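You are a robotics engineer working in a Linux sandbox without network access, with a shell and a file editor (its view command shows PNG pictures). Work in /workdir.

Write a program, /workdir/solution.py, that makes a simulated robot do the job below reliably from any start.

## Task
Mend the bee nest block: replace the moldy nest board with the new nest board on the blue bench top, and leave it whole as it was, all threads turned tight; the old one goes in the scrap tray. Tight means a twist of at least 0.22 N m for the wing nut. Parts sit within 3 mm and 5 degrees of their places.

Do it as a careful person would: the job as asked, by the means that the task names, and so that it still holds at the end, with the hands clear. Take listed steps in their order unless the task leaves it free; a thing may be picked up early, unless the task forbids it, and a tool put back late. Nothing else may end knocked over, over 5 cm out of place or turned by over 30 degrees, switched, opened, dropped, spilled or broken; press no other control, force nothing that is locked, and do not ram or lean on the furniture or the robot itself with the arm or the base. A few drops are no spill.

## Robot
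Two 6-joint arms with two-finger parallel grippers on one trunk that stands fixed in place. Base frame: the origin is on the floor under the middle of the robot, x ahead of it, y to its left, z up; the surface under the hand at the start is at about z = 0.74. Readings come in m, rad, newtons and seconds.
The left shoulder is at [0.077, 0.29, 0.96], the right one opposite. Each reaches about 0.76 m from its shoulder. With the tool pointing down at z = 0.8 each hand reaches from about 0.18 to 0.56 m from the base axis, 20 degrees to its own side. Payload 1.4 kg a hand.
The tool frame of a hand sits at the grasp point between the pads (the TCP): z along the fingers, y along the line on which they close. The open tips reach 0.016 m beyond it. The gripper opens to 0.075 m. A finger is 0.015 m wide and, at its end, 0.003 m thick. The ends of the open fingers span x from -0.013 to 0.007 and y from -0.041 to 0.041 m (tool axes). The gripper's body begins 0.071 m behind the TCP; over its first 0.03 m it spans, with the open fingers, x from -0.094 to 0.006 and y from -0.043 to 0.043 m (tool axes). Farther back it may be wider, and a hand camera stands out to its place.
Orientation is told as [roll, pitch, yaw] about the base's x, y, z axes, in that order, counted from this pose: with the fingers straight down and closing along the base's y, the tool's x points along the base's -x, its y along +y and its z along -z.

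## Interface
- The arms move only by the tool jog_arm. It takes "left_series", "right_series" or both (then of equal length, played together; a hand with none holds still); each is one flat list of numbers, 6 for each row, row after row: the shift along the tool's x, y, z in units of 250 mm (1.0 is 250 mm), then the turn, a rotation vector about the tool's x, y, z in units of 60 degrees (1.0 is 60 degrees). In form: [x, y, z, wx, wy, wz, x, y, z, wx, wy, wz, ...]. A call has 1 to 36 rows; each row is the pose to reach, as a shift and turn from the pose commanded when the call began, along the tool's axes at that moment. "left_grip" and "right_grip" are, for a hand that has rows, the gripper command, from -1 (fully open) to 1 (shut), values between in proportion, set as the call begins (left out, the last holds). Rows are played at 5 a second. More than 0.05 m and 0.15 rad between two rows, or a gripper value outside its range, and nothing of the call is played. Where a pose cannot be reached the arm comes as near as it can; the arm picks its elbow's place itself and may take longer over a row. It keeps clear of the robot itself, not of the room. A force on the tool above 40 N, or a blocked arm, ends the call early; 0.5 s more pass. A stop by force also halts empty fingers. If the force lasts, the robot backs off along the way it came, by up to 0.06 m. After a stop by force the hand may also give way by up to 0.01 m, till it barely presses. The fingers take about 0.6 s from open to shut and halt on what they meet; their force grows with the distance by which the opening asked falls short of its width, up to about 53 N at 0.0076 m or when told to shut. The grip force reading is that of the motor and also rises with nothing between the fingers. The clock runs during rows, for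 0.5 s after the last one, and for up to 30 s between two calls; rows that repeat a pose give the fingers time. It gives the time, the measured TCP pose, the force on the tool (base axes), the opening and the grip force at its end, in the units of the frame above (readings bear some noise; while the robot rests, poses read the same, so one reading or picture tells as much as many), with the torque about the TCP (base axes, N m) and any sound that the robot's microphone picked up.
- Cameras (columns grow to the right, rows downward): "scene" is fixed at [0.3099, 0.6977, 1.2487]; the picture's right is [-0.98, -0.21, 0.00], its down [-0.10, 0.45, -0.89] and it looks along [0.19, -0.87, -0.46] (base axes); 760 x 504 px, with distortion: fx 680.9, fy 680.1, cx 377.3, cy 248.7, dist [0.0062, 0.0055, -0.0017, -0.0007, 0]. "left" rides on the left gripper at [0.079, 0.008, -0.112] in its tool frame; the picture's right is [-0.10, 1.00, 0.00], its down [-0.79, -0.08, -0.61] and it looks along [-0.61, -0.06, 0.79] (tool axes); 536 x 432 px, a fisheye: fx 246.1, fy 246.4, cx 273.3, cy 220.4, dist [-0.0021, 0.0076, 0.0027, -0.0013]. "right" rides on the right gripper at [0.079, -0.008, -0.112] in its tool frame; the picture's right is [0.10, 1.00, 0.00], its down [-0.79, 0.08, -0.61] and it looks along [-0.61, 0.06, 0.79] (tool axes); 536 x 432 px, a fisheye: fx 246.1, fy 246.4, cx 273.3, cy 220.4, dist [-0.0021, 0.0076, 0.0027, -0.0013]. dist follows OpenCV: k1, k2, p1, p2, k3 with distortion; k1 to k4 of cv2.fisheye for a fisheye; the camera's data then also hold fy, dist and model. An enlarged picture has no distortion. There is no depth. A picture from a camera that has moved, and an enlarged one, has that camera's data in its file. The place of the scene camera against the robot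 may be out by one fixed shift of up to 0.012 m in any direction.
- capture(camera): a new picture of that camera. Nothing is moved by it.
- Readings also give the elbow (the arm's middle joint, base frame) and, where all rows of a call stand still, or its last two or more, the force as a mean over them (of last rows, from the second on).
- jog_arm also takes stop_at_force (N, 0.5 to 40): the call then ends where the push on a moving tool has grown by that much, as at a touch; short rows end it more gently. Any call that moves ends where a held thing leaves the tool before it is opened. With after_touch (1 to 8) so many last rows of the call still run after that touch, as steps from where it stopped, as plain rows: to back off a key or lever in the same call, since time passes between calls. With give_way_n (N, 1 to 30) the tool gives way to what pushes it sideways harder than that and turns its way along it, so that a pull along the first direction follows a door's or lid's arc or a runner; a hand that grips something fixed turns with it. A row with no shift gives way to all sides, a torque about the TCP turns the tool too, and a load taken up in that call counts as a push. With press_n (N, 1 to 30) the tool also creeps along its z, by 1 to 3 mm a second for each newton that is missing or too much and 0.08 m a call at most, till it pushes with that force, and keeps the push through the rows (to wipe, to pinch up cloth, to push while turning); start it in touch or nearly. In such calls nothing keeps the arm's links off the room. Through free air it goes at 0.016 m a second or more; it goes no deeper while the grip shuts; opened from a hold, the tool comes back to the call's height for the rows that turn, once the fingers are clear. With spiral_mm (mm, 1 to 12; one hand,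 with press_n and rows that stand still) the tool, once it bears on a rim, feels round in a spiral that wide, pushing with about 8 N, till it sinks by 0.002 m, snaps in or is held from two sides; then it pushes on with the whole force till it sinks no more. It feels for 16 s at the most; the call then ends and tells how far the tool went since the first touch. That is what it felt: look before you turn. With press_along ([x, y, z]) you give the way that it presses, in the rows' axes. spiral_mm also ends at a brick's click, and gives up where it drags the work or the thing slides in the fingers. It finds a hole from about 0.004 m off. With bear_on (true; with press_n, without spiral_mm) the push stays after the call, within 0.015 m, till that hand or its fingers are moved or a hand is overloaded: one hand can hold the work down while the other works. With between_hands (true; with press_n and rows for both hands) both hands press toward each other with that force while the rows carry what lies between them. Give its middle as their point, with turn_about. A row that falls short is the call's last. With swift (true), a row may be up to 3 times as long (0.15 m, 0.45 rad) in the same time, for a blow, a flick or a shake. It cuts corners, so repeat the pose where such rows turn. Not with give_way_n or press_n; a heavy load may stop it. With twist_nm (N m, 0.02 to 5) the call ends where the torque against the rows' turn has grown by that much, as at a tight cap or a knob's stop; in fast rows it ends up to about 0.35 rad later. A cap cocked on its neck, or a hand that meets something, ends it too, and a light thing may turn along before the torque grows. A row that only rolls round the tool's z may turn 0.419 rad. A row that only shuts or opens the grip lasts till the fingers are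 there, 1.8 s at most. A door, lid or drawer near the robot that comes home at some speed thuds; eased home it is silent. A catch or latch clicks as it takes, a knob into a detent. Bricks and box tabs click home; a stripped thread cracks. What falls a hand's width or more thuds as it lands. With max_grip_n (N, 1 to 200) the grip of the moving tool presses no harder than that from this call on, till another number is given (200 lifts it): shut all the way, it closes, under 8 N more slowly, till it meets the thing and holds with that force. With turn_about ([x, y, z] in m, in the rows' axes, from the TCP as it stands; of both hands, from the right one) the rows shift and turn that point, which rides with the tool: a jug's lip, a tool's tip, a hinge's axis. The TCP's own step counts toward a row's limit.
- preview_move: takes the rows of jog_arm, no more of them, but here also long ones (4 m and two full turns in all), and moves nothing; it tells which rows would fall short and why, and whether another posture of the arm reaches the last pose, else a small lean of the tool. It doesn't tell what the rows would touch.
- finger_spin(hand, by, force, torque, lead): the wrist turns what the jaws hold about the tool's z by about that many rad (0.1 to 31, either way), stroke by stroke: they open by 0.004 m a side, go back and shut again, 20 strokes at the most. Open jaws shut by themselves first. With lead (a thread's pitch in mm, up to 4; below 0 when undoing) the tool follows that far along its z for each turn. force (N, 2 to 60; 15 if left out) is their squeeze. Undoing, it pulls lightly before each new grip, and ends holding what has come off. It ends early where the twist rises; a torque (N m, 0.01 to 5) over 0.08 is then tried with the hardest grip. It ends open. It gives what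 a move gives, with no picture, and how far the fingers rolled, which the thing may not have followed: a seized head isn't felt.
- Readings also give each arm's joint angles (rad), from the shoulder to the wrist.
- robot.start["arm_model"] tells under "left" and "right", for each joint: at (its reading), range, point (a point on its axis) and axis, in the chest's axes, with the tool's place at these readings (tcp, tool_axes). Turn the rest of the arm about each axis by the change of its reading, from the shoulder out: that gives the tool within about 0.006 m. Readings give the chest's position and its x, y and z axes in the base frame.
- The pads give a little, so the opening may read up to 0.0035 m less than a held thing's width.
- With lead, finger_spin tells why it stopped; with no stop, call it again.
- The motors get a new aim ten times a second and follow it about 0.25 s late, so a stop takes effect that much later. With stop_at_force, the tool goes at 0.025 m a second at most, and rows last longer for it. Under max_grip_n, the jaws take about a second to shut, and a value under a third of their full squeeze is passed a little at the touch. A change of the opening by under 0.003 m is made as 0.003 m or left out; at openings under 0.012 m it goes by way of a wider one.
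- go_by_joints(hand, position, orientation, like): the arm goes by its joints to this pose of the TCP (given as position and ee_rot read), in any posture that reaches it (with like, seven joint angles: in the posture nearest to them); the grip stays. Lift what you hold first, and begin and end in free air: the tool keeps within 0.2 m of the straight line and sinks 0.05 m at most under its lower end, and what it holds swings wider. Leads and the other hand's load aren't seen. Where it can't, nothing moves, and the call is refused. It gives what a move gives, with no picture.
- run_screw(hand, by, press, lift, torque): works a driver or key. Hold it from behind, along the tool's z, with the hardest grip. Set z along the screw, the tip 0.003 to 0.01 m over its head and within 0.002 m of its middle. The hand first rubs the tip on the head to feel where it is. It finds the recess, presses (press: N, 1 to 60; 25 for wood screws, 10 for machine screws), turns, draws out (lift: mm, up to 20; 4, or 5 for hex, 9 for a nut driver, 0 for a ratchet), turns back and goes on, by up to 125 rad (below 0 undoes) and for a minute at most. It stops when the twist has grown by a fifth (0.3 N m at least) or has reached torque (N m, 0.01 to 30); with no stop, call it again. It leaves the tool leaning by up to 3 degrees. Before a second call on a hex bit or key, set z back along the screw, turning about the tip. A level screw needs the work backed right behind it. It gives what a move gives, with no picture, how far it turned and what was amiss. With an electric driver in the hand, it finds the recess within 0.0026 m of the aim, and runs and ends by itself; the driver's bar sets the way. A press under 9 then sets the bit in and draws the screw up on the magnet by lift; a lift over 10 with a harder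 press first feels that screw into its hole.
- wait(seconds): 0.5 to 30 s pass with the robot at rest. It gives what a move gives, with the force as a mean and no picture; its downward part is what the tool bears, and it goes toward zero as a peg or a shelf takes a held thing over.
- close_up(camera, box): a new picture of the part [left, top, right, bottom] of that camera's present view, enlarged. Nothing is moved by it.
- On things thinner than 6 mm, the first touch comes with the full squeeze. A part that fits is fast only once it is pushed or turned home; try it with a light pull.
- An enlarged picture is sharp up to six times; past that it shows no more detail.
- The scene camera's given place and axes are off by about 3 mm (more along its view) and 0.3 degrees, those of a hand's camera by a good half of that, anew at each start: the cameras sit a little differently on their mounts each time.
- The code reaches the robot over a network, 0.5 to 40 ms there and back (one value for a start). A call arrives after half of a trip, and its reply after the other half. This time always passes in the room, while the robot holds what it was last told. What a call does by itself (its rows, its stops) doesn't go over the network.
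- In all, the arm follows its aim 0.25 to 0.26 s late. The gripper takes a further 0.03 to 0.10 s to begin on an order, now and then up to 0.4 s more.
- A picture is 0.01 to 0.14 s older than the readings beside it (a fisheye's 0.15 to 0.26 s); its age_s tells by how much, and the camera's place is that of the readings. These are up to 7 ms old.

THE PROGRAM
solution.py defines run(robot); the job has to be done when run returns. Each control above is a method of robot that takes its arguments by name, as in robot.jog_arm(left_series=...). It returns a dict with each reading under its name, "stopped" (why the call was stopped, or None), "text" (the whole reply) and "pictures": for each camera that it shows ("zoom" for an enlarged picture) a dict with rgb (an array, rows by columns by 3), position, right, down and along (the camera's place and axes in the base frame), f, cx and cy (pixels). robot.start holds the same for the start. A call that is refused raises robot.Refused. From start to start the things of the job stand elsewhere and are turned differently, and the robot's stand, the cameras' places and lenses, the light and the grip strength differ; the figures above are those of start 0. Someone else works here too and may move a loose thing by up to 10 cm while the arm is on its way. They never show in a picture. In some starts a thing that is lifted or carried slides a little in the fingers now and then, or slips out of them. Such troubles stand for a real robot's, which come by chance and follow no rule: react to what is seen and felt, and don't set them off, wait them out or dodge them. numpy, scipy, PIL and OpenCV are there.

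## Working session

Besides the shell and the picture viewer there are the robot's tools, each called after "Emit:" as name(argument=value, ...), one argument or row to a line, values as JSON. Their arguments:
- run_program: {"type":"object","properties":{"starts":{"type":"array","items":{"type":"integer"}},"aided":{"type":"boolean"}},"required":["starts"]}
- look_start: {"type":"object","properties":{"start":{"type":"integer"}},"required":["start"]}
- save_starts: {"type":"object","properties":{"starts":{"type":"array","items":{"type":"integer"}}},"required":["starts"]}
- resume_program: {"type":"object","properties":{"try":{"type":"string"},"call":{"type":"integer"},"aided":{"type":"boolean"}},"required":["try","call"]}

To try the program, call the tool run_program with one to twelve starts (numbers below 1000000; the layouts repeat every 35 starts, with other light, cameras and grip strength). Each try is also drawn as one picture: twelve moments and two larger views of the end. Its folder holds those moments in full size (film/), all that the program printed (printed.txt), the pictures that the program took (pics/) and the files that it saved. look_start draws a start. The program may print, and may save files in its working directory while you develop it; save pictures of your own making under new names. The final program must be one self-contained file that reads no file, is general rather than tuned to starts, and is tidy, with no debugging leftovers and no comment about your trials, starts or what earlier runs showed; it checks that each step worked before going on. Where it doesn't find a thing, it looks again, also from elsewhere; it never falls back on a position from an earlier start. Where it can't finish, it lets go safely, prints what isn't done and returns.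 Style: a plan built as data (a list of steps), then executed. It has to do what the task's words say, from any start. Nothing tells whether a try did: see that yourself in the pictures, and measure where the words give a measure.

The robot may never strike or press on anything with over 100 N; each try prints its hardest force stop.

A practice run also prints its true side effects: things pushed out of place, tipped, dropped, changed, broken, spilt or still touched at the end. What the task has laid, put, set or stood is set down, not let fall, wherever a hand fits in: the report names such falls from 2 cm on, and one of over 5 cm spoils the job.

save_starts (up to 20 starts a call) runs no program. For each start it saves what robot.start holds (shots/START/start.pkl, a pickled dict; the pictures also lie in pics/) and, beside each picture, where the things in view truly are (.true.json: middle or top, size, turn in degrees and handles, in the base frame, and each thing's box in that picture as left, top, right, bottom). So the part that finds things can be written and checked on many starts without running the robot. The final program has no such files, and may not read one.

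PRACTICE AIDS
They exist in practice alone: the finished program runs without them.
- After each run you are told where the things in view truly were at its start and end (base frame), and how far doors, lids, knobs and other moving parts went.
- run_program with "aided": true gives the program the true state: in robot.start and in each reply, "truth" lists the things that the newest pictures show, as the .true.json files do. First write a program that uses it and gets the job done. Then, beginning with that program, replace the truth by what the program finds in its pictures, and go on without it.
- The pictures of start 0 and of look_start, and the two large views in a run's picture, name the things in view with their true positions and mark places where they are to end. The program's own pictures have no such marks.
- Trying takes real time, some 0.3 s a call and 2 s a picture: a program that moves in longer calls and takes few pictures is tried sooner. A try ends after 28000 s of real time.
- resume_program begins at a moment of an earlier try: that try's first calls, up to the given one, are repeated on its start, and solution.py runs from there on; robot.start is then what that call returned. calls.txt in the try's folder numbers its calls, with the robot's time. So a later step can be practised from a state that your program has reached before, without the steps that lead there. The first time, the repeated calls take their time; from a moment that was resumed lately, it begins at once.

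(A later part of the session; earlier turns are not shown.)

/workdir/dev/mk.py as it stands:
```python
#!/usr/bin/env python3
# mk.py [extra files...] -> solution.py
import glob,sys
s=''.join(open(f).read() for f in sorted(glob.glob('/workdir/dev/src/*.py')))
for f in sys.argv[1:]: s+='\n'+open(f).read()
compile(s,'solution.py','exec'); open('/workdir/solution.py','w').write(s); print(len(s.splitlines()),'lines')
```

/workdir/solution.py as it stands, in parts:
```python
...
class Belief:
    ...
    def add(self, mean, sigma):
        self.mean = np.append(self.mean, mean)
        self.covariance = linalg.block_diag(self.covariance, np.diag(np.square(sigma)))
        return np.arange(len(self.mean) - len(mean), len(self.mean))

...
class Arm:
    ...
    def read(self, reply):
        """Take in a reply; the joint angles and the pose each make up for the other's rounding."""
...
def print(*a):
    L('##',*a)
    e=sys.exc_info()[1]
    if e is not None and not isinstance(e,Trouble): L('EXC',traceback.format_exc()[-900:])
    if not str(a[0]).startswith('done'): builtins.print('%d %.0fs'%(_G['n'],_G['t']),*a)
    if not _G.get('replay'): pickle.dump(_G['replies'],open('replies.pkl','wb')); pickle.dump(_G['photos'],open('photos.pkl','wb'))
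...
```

```bash
cd /workdir/dev; python3 mk.py; python3 -m pyflakes ../solution.py 2>&1 | head; python3 -m pycodestyle --max-line-length=120 ../solution.py 2>&1 | head; awk 'length>120{print FILENAME":"FNR": "length}' src/*.py; grep -n -B3 "^# -----" ../solution.py | head -80
python3 - <<'E'
import ast,re,collections
s=open('/workdir/solution.py').read()
t=ast.parse(s)
names=set()
for n in ast.walk(t):
    if isinstance(n,(ast.FunctionDef,ast.ClassDef)): names.add(n.name)
    if isinstance(n,ast.Name) and isinstance(n.ctx,ast.Store): names.add(n.id)
    if isinstance(n,ast.Attribute) and isinstance(n.ctx,ast.Store): names.add(n.attr)
    if isinstance(n,ast.arg): names.add(n.arg)
for k in sorted(names):
    c=len(re.findall(r'\b'+k+r'\b',s))
    if c<2: print(k,c)
for k in ['surprise','reply','edges','hits']:
    print(k,[i+1 for i,l in enumerate(s.splitlines()) if 'self.'+k in l or '.'+k in l])
E
```

```text
2040 lines
python3.13: No module named pyflakes
python3.13: No module named pycodestyle
src/b_vision.py:52: 121
src/g_plan.py:115: 124
src/g_plan.py:130: 121
40-    """A step did not work."""
41-
42-
43:# ---------------------------------------------------------------- poses (4 x 4 matrices)
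--
127-    return np.linalg.norm(out.clip(0), axis=-1) + out.max(-1).clip(None, 0)
128-
129-
130:# ---------------------------------------------------------------- shapes
--
270-    camera = 30 * unit(lattice([-1, 0, 1], [-1, 0, 1], [0.1, 1.2]).reshape(-1, 3)) + [85, 0, -118]
271-    return np.vstack([one, one * [1, -1, 1], body, wrist, camera]) * MM
272-
273:# ---------------------------------------------------------------- pictures
--
413-    return max(fits, key=lambda fit: fit.quality)
414-
415-
416:# ---------------------------------------------------------------- kinematics
--
487-        return np.nan_to_num(np.minimum(ends, 0.5 * (q[..., 2] - 0.3)), nan=-1)
488-
489-
490:# ---------------------------------------------------------------- what is known, and how well
--
539-        return True
540-
541-
542:# ---------------------------------------------------------------- moving an arm
--
759-        self.follow(np.linspace(self.joints(), self.dipped(depth), 4)[1:], push=TOUCH)
760-
761-
762:# ---------------------------------------------------------------- the bench from above
--
875-        return ndimage.map_coordinates(self.gaps, cells, order=1, mode="nearest") + (storey - 15).clip(0) * self.STOREY
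876-
877-
878:# ---------------------------------------------------------------- the things, and looking at them
--
1193-        return np.min(gaps, 0)
1194-
1195-
1196:# ---------------------------------------------------------------- choosing grasps, places and paths
--
1401-        return best[1]
1402-
1403-
1404:# ---------------------------------------------------------------- handling
--
1655-        self.look(arm, self.foot, 2 * MM)
1656-
1657-
1658:# ---------------------------------------------------------------- turning a wing nut
--
1793-            raise Trouble(f"{self.nut.name} is not down on the roof")
1794-
1795-
1796:# ---------------------------------------------------------------- the job
__add__ 1
surprise [534, 535]
reply [676, 678, 679, 681, 683, 686]
edges [400]
hits [402, 404]
```

```bash
cd /workdir/runs; head -c 1500 023_start50/log.txt; echo; sed -n '/take off wing nut 1/,+40p' 023_start50/log.txt | head -90; cat /workdir/dev/log.py
```

```text
   4    6.7   travel l (296.5 170.4 1003.5 | -179.6 t162.6) err [-0.   0.4  2.1 -2.3 -7.1  6.8]
   6    6.7 fingers left True [ 0.4 -1.9 -0.3 -0.3  0.4  1.5]
   7    6.7    fit the block l q 0.81 n 370 d [  8.2  -2.    6.5 -27.6 -30.9  -8.4] sd [0.1 0.2 0.2 1.9 1.8 2.2] 
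   7    6.7    learn s 2 (449.2 -22.5 740.0 | 59.6 t0.0) TRUE d[ 5.8  7.5 -0.5] yaw 0 tilt 0 
   7    6.7  spot? the block left True (449.2 -22.5 740.0 | 59.6 t0.0) TRUE d[ 5.8  7.5 -0.5] yaw 0 tilt 0
   8    6.7    fit the new nest board l q 0.89 n 305 d [ 1.3  1.3  1.3 -4.7 -1.6 23.1] sd [0.5 0.2 0.5 4.5 2.  0.8] 
   8    6.7    learn s 3 (542.7 150.2 740.0 | 161.4 t0.0) TRUE d[ 5.3  8.8 -0.5] yaw 1 tilt 0 
   8    6.7  spot? the new nest board left True (542.7 150.2 740.0 | 161.4 t0.0) TRUE d[ 5.3  8.8 -0.5] yaw 1 tilt 0
   9    6.7    fit the scrap tray l q 0.90 n 87 d [ 7.8 -1.7 -1.7 10.7 -1.5 76.7] sd [ 4.2 11.9  9.1 21.3  9.1 11.9] 
   9    6.7    learn s 0 (419.9 -270.3 740.0 | 174.5 t0.0) TRUE d[7.1 9.3 0. ] yaw 0 tilt 0 
   9    6.7  spot? the scrap tray left True (419.9 -270.3 740.0 | 174.5 t0.0) TRUE d[7.1 9.3 0. ] yaw 0 tilt 0
  10   12.2   travel l (267.0 338.1 1003.0 | -160.1 t162.4) err [ 0.3 -0.7  1.6  0.9 -9.9 -1.9]
  12   12.2    fit the block l q 0.70 n 497 d [  -8.4    6.    -2.3    5.1    0.2 -270.1] sd [0.2 0.4 0.3 3.  1.7 3. ] 
  12   12.2    learn s 6 (445.5 -20.0 740.0 | 59.9 t0.0)  
  12   12.2  spot? the block left True (445.5 -20.0 740.0 | 59.9 t0.0) 
  14   18.9   travel r (295.1
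  53   72.5 ## trying to take off wing nut 1: the fingers missed wing nut 1
  55   75.2     grip 75 -> 75.0 F 0.1 moved [ 0.1 -0.1  0.1 -0.3 -0.5 -0. ]
  56   77.3     line l go [ 0.   0.  38.2] err [ 12.4  -7.2  -0.2 -28.2 -49.    0.1]
  58   79.8   travel l (469.7 58.8 906.7 | 152.5 t174.4) err [-0.3  0.1 -1.8  4.8  5.5  1.2]
  59   79.8    fit the block l q 0.84 n 405 d [-0.9 -0.8  0.5  0.2  2.2 -3. ] sd [0.1 0.1 0.2 0.9 1.6 0.9] 
  59   79.8    learn s 1 (444.7 5.7 740.0 | 62.2 t0.0) TRUE d[ -8.7 -12.7  -0.5] yaw -2 tilt 0 
  60   79.8    fit the block l q 0.75 n 172 d [ 0.  -0.7 -0.3 -5.   0.9 -0.6] sd [0.1 0.2 0.2 1.8 1.  1. ] 
  60   79.8    learn s 3 (444.6 5.9 740.0 | 62.2 t0.0) TRUE d[ -8.6 -12.9  -0.5] yaw -2 tilt 0 
  60   79.8    fit wing nut 1 l q 0.67 n 123 d [ 0.4 -0.   0.   0.7  2.3 -0.7] sd [0.4 0.1 0.7 4.5 5.  2.8] 
  60   79.8   nut rise 0.53 yaw 152 TRUE d[ -5.6 -14.2  -1. ] yaw -2 tilt 0
  61   82.7     line l go [  0.9  -1.1 -32.9] err [-0.3  0.3 -1.8  0.9  0.8  0. ]
  62   82.7    fit the block l q 0.79 n 167 d [ 0.   0.5 -0.2 -0.5  0.6 -0.3] sd [0.1 0.2 0.2 1.2 1.1 1.1] 
  62   82.7    learn s 0 (444.1 6.2 740.0 | 62.2 t0.0) TRUE d[ -8.1 -13.2  -0.5] yaw -2 tilt 0 
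  62   82.7    fit wing nut 1 l q 0.69 n 119 d [ 0.4  0.  -0.1  0.9  2.9  1.1] sd [0.4 0.1 0.5 4.7 4.9 3. ] 
  62   82.7   nut rise 0.40 yaw 152 TRUE d[ -5.2 -14.5  -0.9] yaw -2 tilt 0
  63   84.2     line l go [-0.1  0.   1.5] err [ 0.2 -0.  -0.1  0.1 -1.2 -0. ]
  64   85.5     grip 0 -> 11.8 F 59.7 moved [-0.  -0.  -0.  -0.2  0.3 -0. ]
  65   89.2   turn 3 -> 90 push -8 T -0.05 w 11.8 err [-1.3  0.2 -1.9  2.2  4.5 -0. ] 
  66   90.6     grip 75 -> 75.0 F 0.0 moved [-2.3  1.2 -1.9  4.3  7.9 -0. ]
  68   94.1    fit the block l q 0.77 n 259 d [-0.5 -0.9  0.9 -3.8  0.7  1.1] sd [0.1 0.1 0.1 0.7 0.8 0.7] 
  68   94.1    learn s 1 (443.9 6.0 740.0 | 62.3 t0.0) TRUE d[ -7.9 -13.   -0.5] yaw -2 tilt 0 
  68   94.1    fit wing nut 1 l q 0.71 n 120 d [-0.1 -0.1 -0.4 -0.5 -2.5 -7.4] sd [0.5 0.1 0.6 4.7 5.  2.8] 
  68   94.1   nut rise 0.25 yaw -121 TRUE d[ -5.9 -14.4  -0.8] yaw -3 tilt 0
  69   95.6     line l go [ 1.  -0.1  1.4] err [ 0.2 -0.2 -1.3  0.5 -0.5 -1.1]
  70   97.0     grip 0 -> 11.8 F 58.8 moved [-0.2 -0.   0.3 -0.6  0.7 -0.6]
  71  103.5   turn -90 -> 90 push -8 T -0.06 w 11.8 err [-1.4  0.9 -2.1  3.1  5.   0. ] 
  72  104.8     grip 75 -> 74.7 F 0.0 moved [ 0.5 -0.3 -0.4 -1.4 -2.  -0. ]
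  74  108.3    fit the block l q 0.76 n 253 d [-0.  -0.6  0.1 -1.9 -0.7  1.7] sd [0.1 0.1 0.1 0.7 0.8 0.7] 
  74  108.3    learn s 0 (443.9 5.9 740.0 | 62.4 t0.0) TRUE d[ -7.9 -12.9  -0.5] yaw -2 tilt 0 
  74  108.3    fit wing nut 1 l q 0.75 n 121 d [  0.1   0.1   0.    1.7   2.5 -16.2] sd [0.5 0.1 0.5 4.6 4.9 2.5] 
  74  108.3   nut rise 0.76 yaw 58 TRUE d[ -5.8 -14.3  -0.3] yaw -3 tilt 0
  75  109.8     line l go [ 2.2 -0.8  1.5] err [ 0.2 -0.6 -0.1 -1.6 -1.4 -0.2]
  76  111.1     grip 0 -> 11.6 F 58.6 moved [-0.2  0.1  1.3  0.7  0.9 -0. ]
  77  117.7   turn -90 -> 90 push -8 T -0.03 w 11.6 err [-0.4  0.6 -0.7  4.8  0.7  0. ] 
  78  119.0     grip 75 -> 75.0 F 0.1 moved [-0.6  0.6 -0.   2.1  0.8  0. ]
  80  122.5    fit the block l q 0.77 n 252 d [-0.2 -0.6  0.4 -1.7 -0.2 -3. ] sd [0.1 0.1 0.1 0.7 0.8 0.7] 
  80  122.5    learn s 0 (444.0 5.7 740.0 | 62.3 t0.0) TRUE d[ -7.  -12.7  -0.5] yaw -2 tilt 0 
  80  122.5    fit wing nut 1 l q 0.74 n 129 d [ -0.3  -0.    0.2   0.4  -2.6 -26. ] sd [0.5 0.1 0.5 4.2 4.9 2.2] 
  80  122.5   nut rise 1.45 yaw -124 TRUE d[ -5.  -14.1  -1. ] yaw -3 tilt 0
  81  124.3     grip 9 -> 12.0 F 29.7 moved [-0.7  0.6  0.2  2.6  2.9 -0. ]
  82  128.6   turn -90 -> 90 push 0 T -0.06 w 11.8 err [-1.2  0.8 -0.1  0.8  6.1 -0. ] 
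 150  260.9 ## done: take off wing nut 1
 152  269.4   travel r (415.1 -43.3 909.1 | 152.7 t174.1) err [-1.1  0.9  1.1  0.5  2.6  3.7]
 153  269.4    fit the block r q 0.83 n 415 d [ 1.9  0.6  0.2  1.3 -1.4  4.6] sd [0.1 0.1 0.2 0.9 1.6 0.8] 
 153  269.4    learn s 1 (444.7 8.0 740.0 | 62.6 t0.0) TRUE d[ -7.7 -14.   -0.5] yaw -3 tilt 0 
 154  269.4    fit the block r q 0.79 n 172 d [-0.  -0.1 -0.1 -0.8 -0.5  0.5] sd [0.1 0.2 0.2 1.3 1.  1. ] 
 154  269.4    learn s 0 (444.6 7.8 740.0 | 62.7 t0.0) TRUE d[ -7.6 -13.8  -0.5] yaw -3 tilt 0 
 154  269.4    fit wing nut 2 r q 0.75 n 117 d [ -0.3  -0.    0.4   1.1  -2.7 348.6] sd [0.4 0.1 0.7 4.6 5.1 2.5] 
 154  269.4   nut rise 0.40 yaw -27 TRUE d[ -9.9 -12.3  -0.9] yaw -3 tilt 0
 155  272.3     line r go [  1.7   0.6 -35.6] err [ 0.2  0.5  1.3  3.4 -3.9 -1.9]
 156  272.3    fit the block r q 0.78 n 172 d [ 0.9 -0.9  0.7 -1.7 -2.3 -1.7] sd [0.1 0.2 0.2 1.2 1.1 1.1] 
 156  272.3    learn s 1 (445.0 7.8 740.0 | 62.6 t0.0) TRUE d[ -8.  -13.8  -0.5] yaw -3 tilt 0 
 156  272.3    fit wing nut 2 r q 0.63 n 118 d [-0.1  0.1 -0.1  1.1 -2.8 -0.3] sd [0.5 0.1 0.6 4.7 5.  2.9] 
 156  272.3   nut rise 0.26 yaw -27 TRUE d[-10.3 -12.3  -0.8] yaw -3 tilt 0
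 157  273.8     grip 0 -> 11.8 F 59.0 moved [-0.2 -0.2 -1.5 -1.6  2.8 -0.2]
 158  279.5   turn -63 -> 90 push -8 T -0.05 w 11.8 err [-0.3  0.4 -0.8  5.5 -0.8 -0. ] 
 159  280.8     grip 75 -> 75.0 F 0.0 moved [ 0.2  0.  -0.1  0.1 -0.3 -0.1]
 161  284.4    fit the block r q 0.87 n 165 d [-0.   0.9  0.4 -0.1 -3.7  1.6] sd [0.1 0.1 0.2 1.  1.6 1.2] 
 161  284.4    learn s 2 (444.0 7.4 740.0 | 62.6 t0.0) TRUE d[ -7.  -13.4  -0.5] yaw -3 tilt 0 
 161  284.4    fit wing nut 2 r q 0.69 n 120 d [  0.1   0.1  -0.3  -0.5   2.  -24.1] sd [0.4 0.1 0.5 4.7 4.8 2.8] 
 161  284.4   nut rise 0.36 yaw 124 TRUE d[ -9.3 -11.9   0.1] yaw -2 tilt 0
 162  286.0     line r go [-0.5  2.5  0.7] err [-0.3 -0.1 -0.9 -1.5  3.6 -2.2]
 163  287.3     grip 0 -> 11.8 F 59.1 moved [ 0.7  0.3 -0.1  1.3 -2.5 -0.3]
 164  293.8   turn -90 -> 90 push -8 T 0.02 w 11.8 err [-0.2  1.1 -0.7  8.2  2.  -0. ] 
 165  295.1     grip 75 -> 74.7 F 0.0 moved [-0.  -0.2 -0.3 -1.   0.4 -0.1]
 167  298.6    fit the block r q 0.86 n 164 d [ 1.3 -0.5 -0.  -0.7 -0.8 -0. ] sd [0.1 0.1 0.2 1.  1.6 1.2] 
 167  298.6    learn s 1 (444.6 8.0 740.0 | 62.6 t0.0) TRUE d[ -7.6 -14.   -0.5] yaw -3 tilt 0 
 167  298.6    fit wing nut 2 r q 0.69 n 119 d [ -0.2  -0.    0.   -0.   -2.9 -27.7] sd [0.4 0.1 0.5 4.7 4.9 2.7] 
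 167  298.6   nut rise 0.90 yaw -57 TRUE d[ -9.9 -12.5  -0.4] yaw -3 tilt 0
 168  300.1     grip 0 -> 11.8 F 59.5 moved [-0.2 -0.  -0.3 -0.5  0.8 -0.2]
 169  306.6   turn -90 -> 90 push -8 T -0.04 w 11.6 err [-0.7  1.3 -0.9  6.9  4.4 -0. ] 
 170  307.9     grip 75 -> 75.0 F 0.0 moved [ 0.2 -0.1  0.  -0.1 -0.5 -0.2]
 172  311.5    fit the block r q 0.87 n 167 d [ 0.   0.1 -0.   0.8 -1.4 -1.6] sd [0.1 0.1 0.2 1.  1.6 1.2] 
 172  311.5    learn s 0 (444.5 7.9 740.0 | 62.5 t0.0) TRUE d[ -7.5 -13.9  -0.5] yaw -2 tilt 0 
 172  311.5    fit wing nut 2 r q 0.69 n 121 d [  0.1   0.   -0.1  -0.5   3.1 -39.4] sd [0.4 0.1 0.5 4.6 4.8 2.7] 
 172  311.5   nut rise 1.33 yaw 120 TRUE d[-10.7 -13.4   0.2] yaw -3 tilt 0
 173  312.9     line r go [-0.9  0.   1.1] err [ 0.4  0.1 -0.9 -0.2  1.2 -3. ]
 174  314.3     grip 9 -> 12.0 F 24.0 moved [-0.5 -0.6 -0.2 -1.1  1.4 -0.5]
 175  318.6   turn -90 -> 90 push 0 T 0.03 w 11.8 err [ 0.2  0.8 -0.1  6.6 -3.5 -0. ] 
 176  319.9     grip 75 -> 75.0 F 0.0 moved [-0.1 -0.2 -0.3 -1.   0.3 -0. ]
 178  323.4    fit the block r q 0.86 n 171 d [ 0.4 -0.2  0.1 -0.2 -0.7 -0.9] sd [0.1 0.1 0.2 1.  1.6 1.2] 
 178  323.4    learn s 0 (444.6 8.0 740.0 | 62.4 t0.0) TRUE d[ -7.6 -14.   -0.5] yaw -2 tilt 0 
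# ---- development logging (never part of the final program)
import sys, pickle, time, traceback, builtins
np.set_printoptions(precision=1,suppress=True,linewidth=220)
_G={'photos':[],'t':0.0,'n':0,'replies':[],'f':None,'truth':{},'t0':time.time(),'job':None}
def L(*a):
    if _G['f'] is None: _G['f']=open(_G.get('logname','log.txt'),'w')
    builtins.print('%4d %6.1f'%(_G['n'],_G['t']),*a,file=_G['f'],flush=True)
def print(*a):
    L('##',*a)
    e=sys.exc_info()[1]
    if e is not None and not isinstance(e,Trouble): L('EXC',traceback.format_exc()[-900:])
    if not str(a[0]).startswith('done'): builtins.print('%d %.0fs'%(_G['n'],_G['t']),*a)
    if not _G.get('replay'): pickle.dump(_G['replies'],open('replies.pkl','wb')); pickle.dump(_G['photos'],open('photos.pkl','wb'))
class _Rec:
    def __init__(s,r): s.r=r; s.Refused=r.Refused; s.start=r.start; _G['replies'].append(('start',{},r.start))
    def __getattr__(s,name):
        def call(**k):
            try: rep=getattr(s.r,name)(**k)
            except s.r.Refused as e:
                _G['replies'].append((name,k,str(e))); L('REFUSED',name,e); raise
            _G['n']+=1; _G['t']=rep.get('t',_G['t'])
            slim={a:b for a,b in rep.items() if a!='pictures'}
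            slim['pictures']={c:{**{a:b for a,b in p.items() if a!='rgb'},'sum':int(np.asarray(p['rgb'],np.int64).sum())} for c,p in rep.get('pictures',{}).items()}
            _G['replies'].append((name,k,slim))
            if rep.get('truth'): _G['truth']=rep['truth']
            if rep.get('stopped'): L('STOP',rep['stopped'][:150])
            for l in rep.get('text','').split('\n'):
                if any(w in l for w in('sound','hear','thud','click','crack')): L('SOUND',l[:150])
            return rep
        return call
def _fmt(T): return '(%.1f %.1f %.1f | %.1f t%.1f)'%(*(T[:3,3]*1e3),yaw_of(T)/DEG,tilt_of(T)/DEG)
def _true(thing):
    key={'foot':'foot','board':'nest board','roof':'roof','nut':'wing nut','toppled':'wing nut','tray':'scrap tray'}[thing.kind]
    if thing.base is None: return ''
    c=carry(thing.pose(),[[0,0,(ROD_TOP if thing.kind=='foot' else thing.size[2])/2]])[0]
    T=[t for t in _G['truth'] if key in t['name'] and 'centre' in t]
    if not T: return ''
    t=min(T,key=lambda t:np.linalg.norm(t['centre']-c))
    return 'TRUE d%s yaw %.0f tilt %s'%((t['centre']-c)*1e3,wrap((t['yaw']+(0 if thing.kind=='nut' else 90))*DEG-yaw_of(thing.pose()),np.pi)/DEG,t['tilt'])
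def _wrap(cls,name,after=None,before=None):
    f=getattr(cls,name)
    def g(s,*a,**k):
        x=before(s,*a,**k) if before else None
        r=f(s,*a,**k)
        if after: after(s,r,x,*a,**k)
        return r
    setattr(cls,name,g)
_fs=fit_shape
def fit_shape(picture,shape,guess,spread):
    r=_fs(picture,shape,guess,spread); _G.setdefault('fits',[]).append((r,picture,shape,guess)); return r
def _fit_after(s,r,x,arm,thing,T,spread,*a,**k):
    F=[f for f in _G['fits'] if f[0]]; b=max(F,key=lambda f:f[0].quality,default=None)
    L('   fit',thing.name+'~'*(thing.kind=='toppled'),arm.side[0],*(('q %.2f n %d'%(b[0].quality,len(b[0].hits)),'d',as_six(inv(b[3])@b[0].pose)*1e3,'sd',np.sqrt(np.diag(b[0].covariance))*1e3) if b else ['none']),'' if r else 'FAILED')
    if 'hook' in _G: _G['hook'](s,arm,thing,T,spread,b,r)
_wrap(Scene,'fit',_fit_after,lambda s,*a,**k:_G.__setitem__('fits',[]))
_wrap(Scene,'learn',lambda s,r,x,arm,thing,fit:L('   learn s %.0f'%s.belief.surprise,_fmt(thing.pose()),_true(thing),'' if r else 'REJECTED'))
_wrap(Scene,'gauge_held',lambda s,r,x,p,*a:L('  held',p.name,'moved',as_six(inv(x)@p.offset)*1e3,'w %.1f'%(p.base.opening*1e3),_fmt(p.pose()),_true(p)),lambda s,p,*a:p.offset)
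_wrap(Scene,'gauge_nut',lambda s,r,x,arm,n,**k:L('  nut rise %.2f'%((n.offset[2,3]-SEAT)*1e3),'yaw %.0f'%(yaw_of(n.pose())/DEG),_true(n)))
_wrap(Scene,'shades',lambda s,r,x,arm:L('shades',np.round(r*100)))
_wrap(Arm,'find_fingers',lambda s,r,x:L('fingers',s.side,r,s.belief.mean[s.mount]*1e3))
_wrap(Arm,'line',lambda s,r,x,goal,*a,**k:L('    line',s.side[0],'go',x,'err',twist(goal,s.pose())*1e3),lambda s,goal,*a,**k:twist(s.pose(),goal)[:3]*1e3)
_wrap(Arm,'dip',lambda s,r,x,d:L('    dip %.1f went'%(d*1e3),twist(x,s.pose())*1e3),lambda s,d:s.pose())
_wrap(Arm,'grip',lambda s,r,x,o:L('    grip %.0f -> %.1f'%(o*1e3,s.opening*1e3),'F',s.reply[s.side+'_gripper_force'],'moved',twist(x,s.pose())*1e3),lambda s,o:s.pose())
_wrap(Hands,'travel',lambda s,r,x,arm,goal:L('  travel',arm.side[0],_fmt(arm.pose()),'err',twist(goal,arm.pose())*1e3))
def _lu(s,r,x,p,aim):
    arm=p.base; land=inv(s.block.pose())@arm.chain.forward(arm.dipped(r))@p.offset
    L('  line_up calls',_G['n']-x,'drop %.1f'%(r*1e3),'aim',aim*1e3,'landing',_fmt(land))
_wrap(Hands,'line_up',_lu,lambda s,*a:_G['n'])
_wrap(Planner,'best_transfer',lambda s,r,x,p,*a,**k:L(' transfer',p.name,'%.2f'%r[0],*((r[1].side,'grasp',_fmt(r[2]),_fmt(r[3])) if r[1] else ())))
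_wrap(Planner,'best_spot',lambda s,r,x,p,*a,**k:L(' spot',p.name,'%.2f'%r[0],r[1].side,'grasp',_fmt(r[2]),_fmt(r[3])))
_wrap(Planner,'best_drag',lambda s,r,x,n:L(' drag',n.name,r[0].side,'grasp',_fmt(r[1]),_fmt(n.pose()),'->',_fmt(r[2])))
_wrap(Planner,'best_work_pose',lambda s,r,x:L(' work pose',_fmt(s.block.pose()),_fmt(r),'%.2f'%s.work_merit(r)))
_wrap(Wrench,'turn',lambda s,r,x,h,pace,push,**k:L('  turn %.0f -> %.0f'%(x/DEG,s.heading()/DEG),'push',push,'T %.2f'%s.arm.twist,'w %.1f'%(s.arm.opening*1e3),'err',twist(s.tool(s.heading(),s.rise()),s.arm.pose())*1e3,'' if r else 'TWIST'),lambda s,*a,**k:s.heading())
_wrap(Wrench,'comes_free',lambda s,r,x:L('  free?',r,'%.1f'%((s.arm.pose()[2,3]-x)*1e3)),lambda s:s.arm.pose()[2,3])
def _photo(s,r,x,*a,**k):
    j=_G['job']; _G['photos'].append(dict(k=len(_G['replies'])-1,side=s.side,camera=s.camera(),tool=s.pose(),opening=s.opening,whole=not a,things={t.name:(t.kind,t.pose(),t.base is j.block,t.base in j.arms) for t in j.known()}))
_wrap(Arm,'photo',_photo)
_wrap(Scene,'spot',lambda s,r,x,arm,t,v:L(' spot?',t.name,arm.side,r,_fmt(t.pose()) if r else '',_true(t) if r else ''))
_wrap(Scene,'spot_on_rods',lambda s,r,x,arm,t:L(' on rods?',t.name,r,_fmt(t.pose()),_true(t)))
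_wrap(Scene,'lose',lambda s,r,x,t:L(' lose',t.name,_fmt(x),'->',_fmt(t.pose()),'block' if t.base is s.block else ''),lambda s,t:t.pose())
_wrap(Job,'__init__',lambda s,r,x,robot:_G.__setitem__('job',s))
_run=run
def run(robot):
    try: _run(_Rec(robot))
    except Exception:
        print('CRASH',traceback.format_exc()[-700:])
    print('end real %.0f s'%(time.time()-_G['t0']))
```

```bash
cd /workdir/runs; awk '$1>=28 && $1<=53' 023_start50/log.txt | cut -c1-190; echo; for d in 023_*; do echo -n "$d: "; awk '/## done: screw wing nut 2/{f=1} f&&/ turn /{for(i=1;i<=NF;i++) if($i=="T") printf "%s ",$(i+1)} f&&/## done/{printf "| "}' $d/log.txt; echo; done
```

```text
  28   35.2     line r go [  5.9   4.9 -24.3] err [-0.2  0.5  1.2 -0.3  1.2  1.4]
  29   35.2    fit the block r q 0.82 n 283 d [-0.2 -0.2  0.8  1.4 -1.7 -1. ] sd [0.1 0.1 0.2 1.2 0.7 0.9] 
  29   35.2    learn s 1 (463.0 2.4 740.0 | 62.6 t0.0) TRUE d[ -8.  -17.4  -0.5] yaw -3 tilt 0 
  30   37.3     line r go [  0.3  -1.  -22.5] err [-0.4 -0.3 -0.9 -0.2 -0.   0.5]
  31   37.3    fit the block r q 0.82 n 286 d [ 0.3  1.5 -1.   2.7  1.7  3.1] sd [0.1 0.1 0.2 1.2 0.7 0.9] 
  31   37.3    learn s 4 (463.0 2.6 740.0 | 62.6 t0.0) TRUE d[ -8.  -17.6  -0.5] yaw -3 tilt 0 
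  32   38.9     line r go [-0.5  1.2  0.1] err [ 1.1 -0.3  0.1  0.6 -1.5 -1.5]
  33   40.2     grip 0 -> 57.2 F 58.8 moved [-0.3  0.1  0.5  0.5  2.7  0.4]
  34   42.0     line r go [0. 0. 5.] err [-2.7 -1.8 -2.  -7.7 12.4 -1.1]
  35   43.9     line r go [-18.6   9.8   2. ] err [ 2.3  0.5 -4.   0.1  1.2 -4.9]
  36   45.4     line r go [-2.3 -0.5  2. ] err [ 1.   0.6 -1.2  3.7 -5.1 -0.4]
  37   47.1     line r go [-1.  -0.6 -3.8] err [ 0.5  0.2  2.1  2.  -3.  -0.3]
  38   48.4     grip 75 -> 75.0 F 0.1 moved [ 0.1  0.  -0.   0.2  0.  -0.2]
  39   50.8     line r go [ 0.  0. 45.] err [ 0.  -0.1 -2.4 -2.3  2.2  0.9]
  40   50.8    fit the block r q 0.81 n 283 d [ 0.9 -0.9  1.2  1.5 -4.8  0.9] sd [0.1 0.1 0.2 1.2 0.7 0.9] 
  40   50.8    learn s 2 (443.3 10.6 740.0 | 62.6 t0.0) TRUE d[ -7.3 -17.6  -0.5] yaw -3 tilt 0 
  40   50.8 ## done: bring the block within easy reach
  42   60.2   travel l (468.6 60.7 909.1 | 152.5 t174.1) err [-0.2 -2.   1.1  0.7  1.2 -2.5]
  43   60.2    fit the block l q 0.83 n 406 d [ -0.5  -4.7   6.1 -10.1   9.   -3.1] sd [0.1 0.1 0.2 0.9 1.6 0.9] 
  43   60.2    learn s 10 (444.9 7.4 740.0 | 62.4 t0.0) TRUE d[ -8.9 -14.4  -0.5] yaw -2 tilt 0 
  44   60.2    fit the block l q 0.80 n 169 d [-0.2 -0.  -0.1 -0.4  3.6 -1.1] sd [0.1 0.1 0.2 1.1 1.  1.1] 
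  44   60.2    learn s 2 (444.8 7.2 740.0 | 62.4 t0.0) TRUE d[ -8.8 -14.2  -0.5] yaw -2 tilt 0 
  44   60.2    fit wing nut 1 l q 0.72 n 120 d [   0.4   -0.2    0.6    1.3    2.5 -348.4] sd [0.5 0.1 0.7 4.6 5.1 2.6] 
  44   60.2   nut rise 0.61 yaw 152 TRUE d[ -5.7 -15.6  -1.1] yaw -2 tilt 0
  45   63.1     line l go [  3.4   1.2 -30. ] err [ 1.5 -0.   0.2  1.6 -1.9 -1.4]
  46   63.1    fit the block l q 0.78 n 173 d [-1.  -0.8  1.6 -4.9  2.7 -0.4] sd [0.1 0.1 0.2 1.2 1.  1.1] 
  46   63.1    learn s 3 (444.2 6.8 740.0 | 62.4 t0.0) TRUE d[ -8.2 -13.8  -0.5] yaw -2 tilt 0 
  46   63.1    fit wing nut 1 l q 0.70 n 118 d [ 0.4 -0.  -0.1  1.1  2.9  0.1] sd [0.4 0.1 0.5 4.7 4.9 2.8] 
  46   63.1   nut rise 0.50 yaw 152 TRUE d[ -5.1 -15.2  -1. ] yaw -2 tilt 0
  47   64.6     line l go [-1.6 -0.7  1. ] err [ 0.8 -0.2 -2.1  4.8  2.6 -0.9]
  48   65.9     line l go [-0.8  0.2  2.1] err [ 0.6 -0.2 -2.   3.9  2.4 -0.8]
  49   67.2     line l go [-0.6  0.2  2. ] err [ 0.4 -0.2 -2.2  3.7  2.7 -0.8]
  50   68.5     line l go [-0.4  0.2  2.2] err [ 0.2 -0.1 -2.8  3.9  3.4 -0.8]
  51   69.9     line l go [-0.2  0.1  2.8] err [-0.   0.  -4.2  3.9  3.7 -0.8]
  52   71.2     line l go [ 0.  -0.   4.2] err [ 0.9 -1.7  2.3 -6.3 -1.4 -1.4]
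  53   72.5     grip 0 -> 4.7 F 58.0 moved [-0.4  0.7  1.7  3.2  0.9  0.2]
  53   72.5 ## trying to take off wing nut 1: the fingers missed wing nut 1

023_start50: | 0.16 0.11 0.08 0.17 0.18 0.19 0.22 0.23 0.27 0.32 0.34 0.30 0.29 0.31 0.35 0.33 0.36 0.39 0.37 0.26 0.35 0.37 0.37 0.42 0.43 | 0.06 0.04 0.04 0.05 0.13 0.13 0.11 0.13 0.07 0.13 0.14 0.17 0.15 0.17 0.22 0.23 0.23 0.28 0.29 0.30 0.28 0.36 0.34 0.40 0.38 0.43 | 0.15 0.08 0.09 0.27 0.38 0.38 0.41 0.42 | 0.12 0.09 0.13 0.32 0.36 0.43 0.41 0.44 | | | | 
023_start53: | 0.03 0.07 0.04 0.02 0.05 0.04 0.07 0.04 0.05 -0.02 0.05 0.06 0.06 0.03 0.04 0.05 0.07 0.02 0.08 0.08 0.05 0.05 0.04 0.07 0.06 0.10 0.14 0.12 0.12 0.16 0.16 0.20 0.21 0.26 0.26 0.27 0.30 0.27 0.31 0.31 0.33 0.36 0.39 0.39 0.29 0.41 0.38 0.43 | 0.04 0.04 0.05 0.04 0.08 0.08 0.11 0.13 0.09 0.09 0.11 0.09 0.17 0.17 0.23 0.20 0.22 0.25 0.38 0.29 0.27 0.29 0.34 0.33 0.31 0.35 0.39 0.40 0.38 0.42 0.43 | 0.10 0.10 0.18 0.37 0.37 0.34 0.37 0.42 0.41 0.42 | 0.13 0.13 0.09 0.43 0.37 0.43 | | | | 
023_start55: | 0.16 0.12 0.16 0.09 0.15 0.18 0.18 0.20 0.19 0.22 0.27 0.29 0.23 0.33 0.33 0.34 0.38 0.33 0.37 0.41 0.42 0.40 | 0.13 0.13 0.13 0.14 0.08 0.16 0.13 0.24 0.21 0.24 0.24 0.30 0.30 0.30 0.30 0.30 0.32 0.32 0.37 0.36 0.37 0.40 0.41 0.43 | 0.18 0.10 0.13 0.32 0.35 0.39 0.46 0.44 | 0.09 0.13 0.16 0.40 0.45 0.43 | | | | 
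023_start57: | 0.10 0.09 0.10 0.11 0.18 0.18 0.14 0.21 0.14 0.19 0.21 0.22 0.24 0.21 0.24 0.31 0.31 0.32 0.34 0.37 0.32 0.35 0.32 0.35 0.39 0.43 0.42 | 0.16 0.09 0.12 0.14 0.17 0.19 0.17 0.13 0.21 0.24 0.21 0.26 0.31 0.29 0.32 0.36 0.32 0.33 0.37 0.48 0.38 | 0.21 0.18 0.03 0.31 0.37 0.41 0.39 0.47 | 0.19 0.14 0.15 0.39 0.42 0.42 | | | | 
023_start59: | 0.14 0.13 0.11 0.15 0.22 0.23 0.25 0.19 0.27 0.33 0.26 0.31 0.32 0.35 0.36 0.38 0.38 0.40 0.43 | 0.15 0.13 0.11 0.19 0.18 0.20 0.18 0.27 0.27 0.28 0.30 0.29 0.32 0.32 0.31 0.35 0.38 0.37 0.40 0.43 0.42 | 0.11 0.09 0.10 0.37 0.37 0.39 0.37 0.38 0.39 0.46 | 0.09 0.08 0.13 0.41 0.51 0.46 | | | | 
023_start62: | 0.08 0.07 0.13 0.19 0.25 0.26 0.26 0.28 0.25 0.32 0.35 0.31 0.31 0.40 0.33 0.38 0.47 0.36 | 0.09 0.15 0.15 0.13 0.15 0.11 0.17 0.17 0.21 0.26 0.25 0.30 0.27 0.32 0.29 0.33 0.38 0.37 0.38 0.39 0.33 0.37 0.42 0.41 0.45 | 0.09 0.03 0.16 0.33 0.38 0.38 0.39 0.40 0.43 | 0.12 0.07 0.10 0.45 0.46 0.45 | | | | 
023_start63: | 0.12 0.17 0.16 0.11 0.13 0.15 0.19 0.20 0.24 0.28 0.26 0.32 0.30 0.29 0.30 0.32 0.31 0.37 0.36 0.42 0.37 0.41 0.44 | 0.16 0.17 0.15 0.12 0.16 0.21 0.17 0.26 0.19 0.23 0.24 0.29 0.34 0.31 0.30 0.32 0.37 0.35 0.35 0.41 0.40 0.39 | 0.12 0.04 0.10 0.29 0.29 0.36 0.40 0.39 0.44 | 0.15 0.08 0.06 0.27 0.45 0.45 0.45 | | | | 
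023_start64: | 0.09 0.09 0.10 0.11 0.09 0.12 0.10 0.14 0.15 0.22 0.23 0.20 0.23 0.29 0.27 0.31 0.32 0.34 0.35 0.33 0.36 0.40 0.39 0.38 0.46 | 0.08 0.08 0.07 0.10 0.11 0.10 0.08 0.14 0.16 0.15 0.18 0.19 0.21 0.26 0.26 0.30 0.35 0.28 0.26 0.34 0.36 0.38 0.40 0.38 0.42 0.42 | 0.04 0.12 0.19 0.41 0.33 0.40 0.40 0.39 0.44 | 0.10 0.05 0.09 0.35 0.39 0.41 0.45 | | | | 
023_start66: | 0.10 0.08 0.05 0.11 0.10 0.11 0.14 0.13 0.13 0.16 0.15 0.24 0.25 0.27 0.27 0.28 0.34 0.35 0.32 0.35 0.33 0.34 0.38 0.37 0.38 0.40 0.38 0.47 | 0.08 0.08 0.15 0.11 0.09 0.14 0.16 0.20 0.18 0.19 0.22 0.26 0.22 0.29 0.31 0.31 0.35 0.32 0.36 0.39 0.42 0.41 | 0.08 0.05 0.11 0.39 0.40 0.38 0.39 0.46 | 0.11 0.08 0.11 0.39 0.41 0.44 | | | | 
023_start67: | 0.13 0.09 0.04 0.17 0.17 0.19 0.19 0.22 0.27 0.26 0.35 0.27 0.31 0.36 0.35 0.37 0.39 0.44 0.40 | 0.09 0.13 0.07 0.15 0.11 0.18 0.19 0.22 0.24 0.24 0.22 0.27 0.34 0.34 0.33 0.34 0.34 0.36 0.41 0.40 0.43 | 0.09 0.15 0.19 0.36 0.38 0.38 0.46 | 0.09 0.10 0.14 0.33 0.40 0.38 0.42 0.46 | | | | 
023_start87: | 0.11 0.13 0.11 0.15 0.20 0.21 0.19 0.23 0.26 0.30 0.27 0.33 0.36 0.35 0.32 0.38 0.28 0.36 0.38 0.38 0.43 0.42 | 0.11 0.10 0.06 0.12 0.16 0.16 0.21 0.22 0.25 0.27 0.28 0.33 0.31 0.28 0.31 0.35 0.35 0.36 0.36 0.40 0.37 0.45 | 0.08 0.10 0.12 0.34 0.37 0.47 0.42 | 0.12 0.10 0.10 0.36 0.46 0.44 | | | | 
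023_start89: | 0.13 0.09 0.10 0.10 0.09 0.09 0.17 0.13 0.17 0.19 0.18 0.24 0.27 0.30 0.28 0.30 0.31 0.37 0.35 0.34 0.39 0.37 0.34 0.39 0.44 0.45 | 0.09 0.11 0.15 0.12 0.09 0.13 0.14 0.18 0.16 0.20 0.24 0.27 0.18 0.26 0.30 0.30 0.34 0.32 0.40 0.35 0.40 0.43 0.40 | 0.09 0.09 0.11 0.35 0.40 0.41 0.44 | 0.11 0.12 0.12 0.39 0.41 0.43 | | | | 
```

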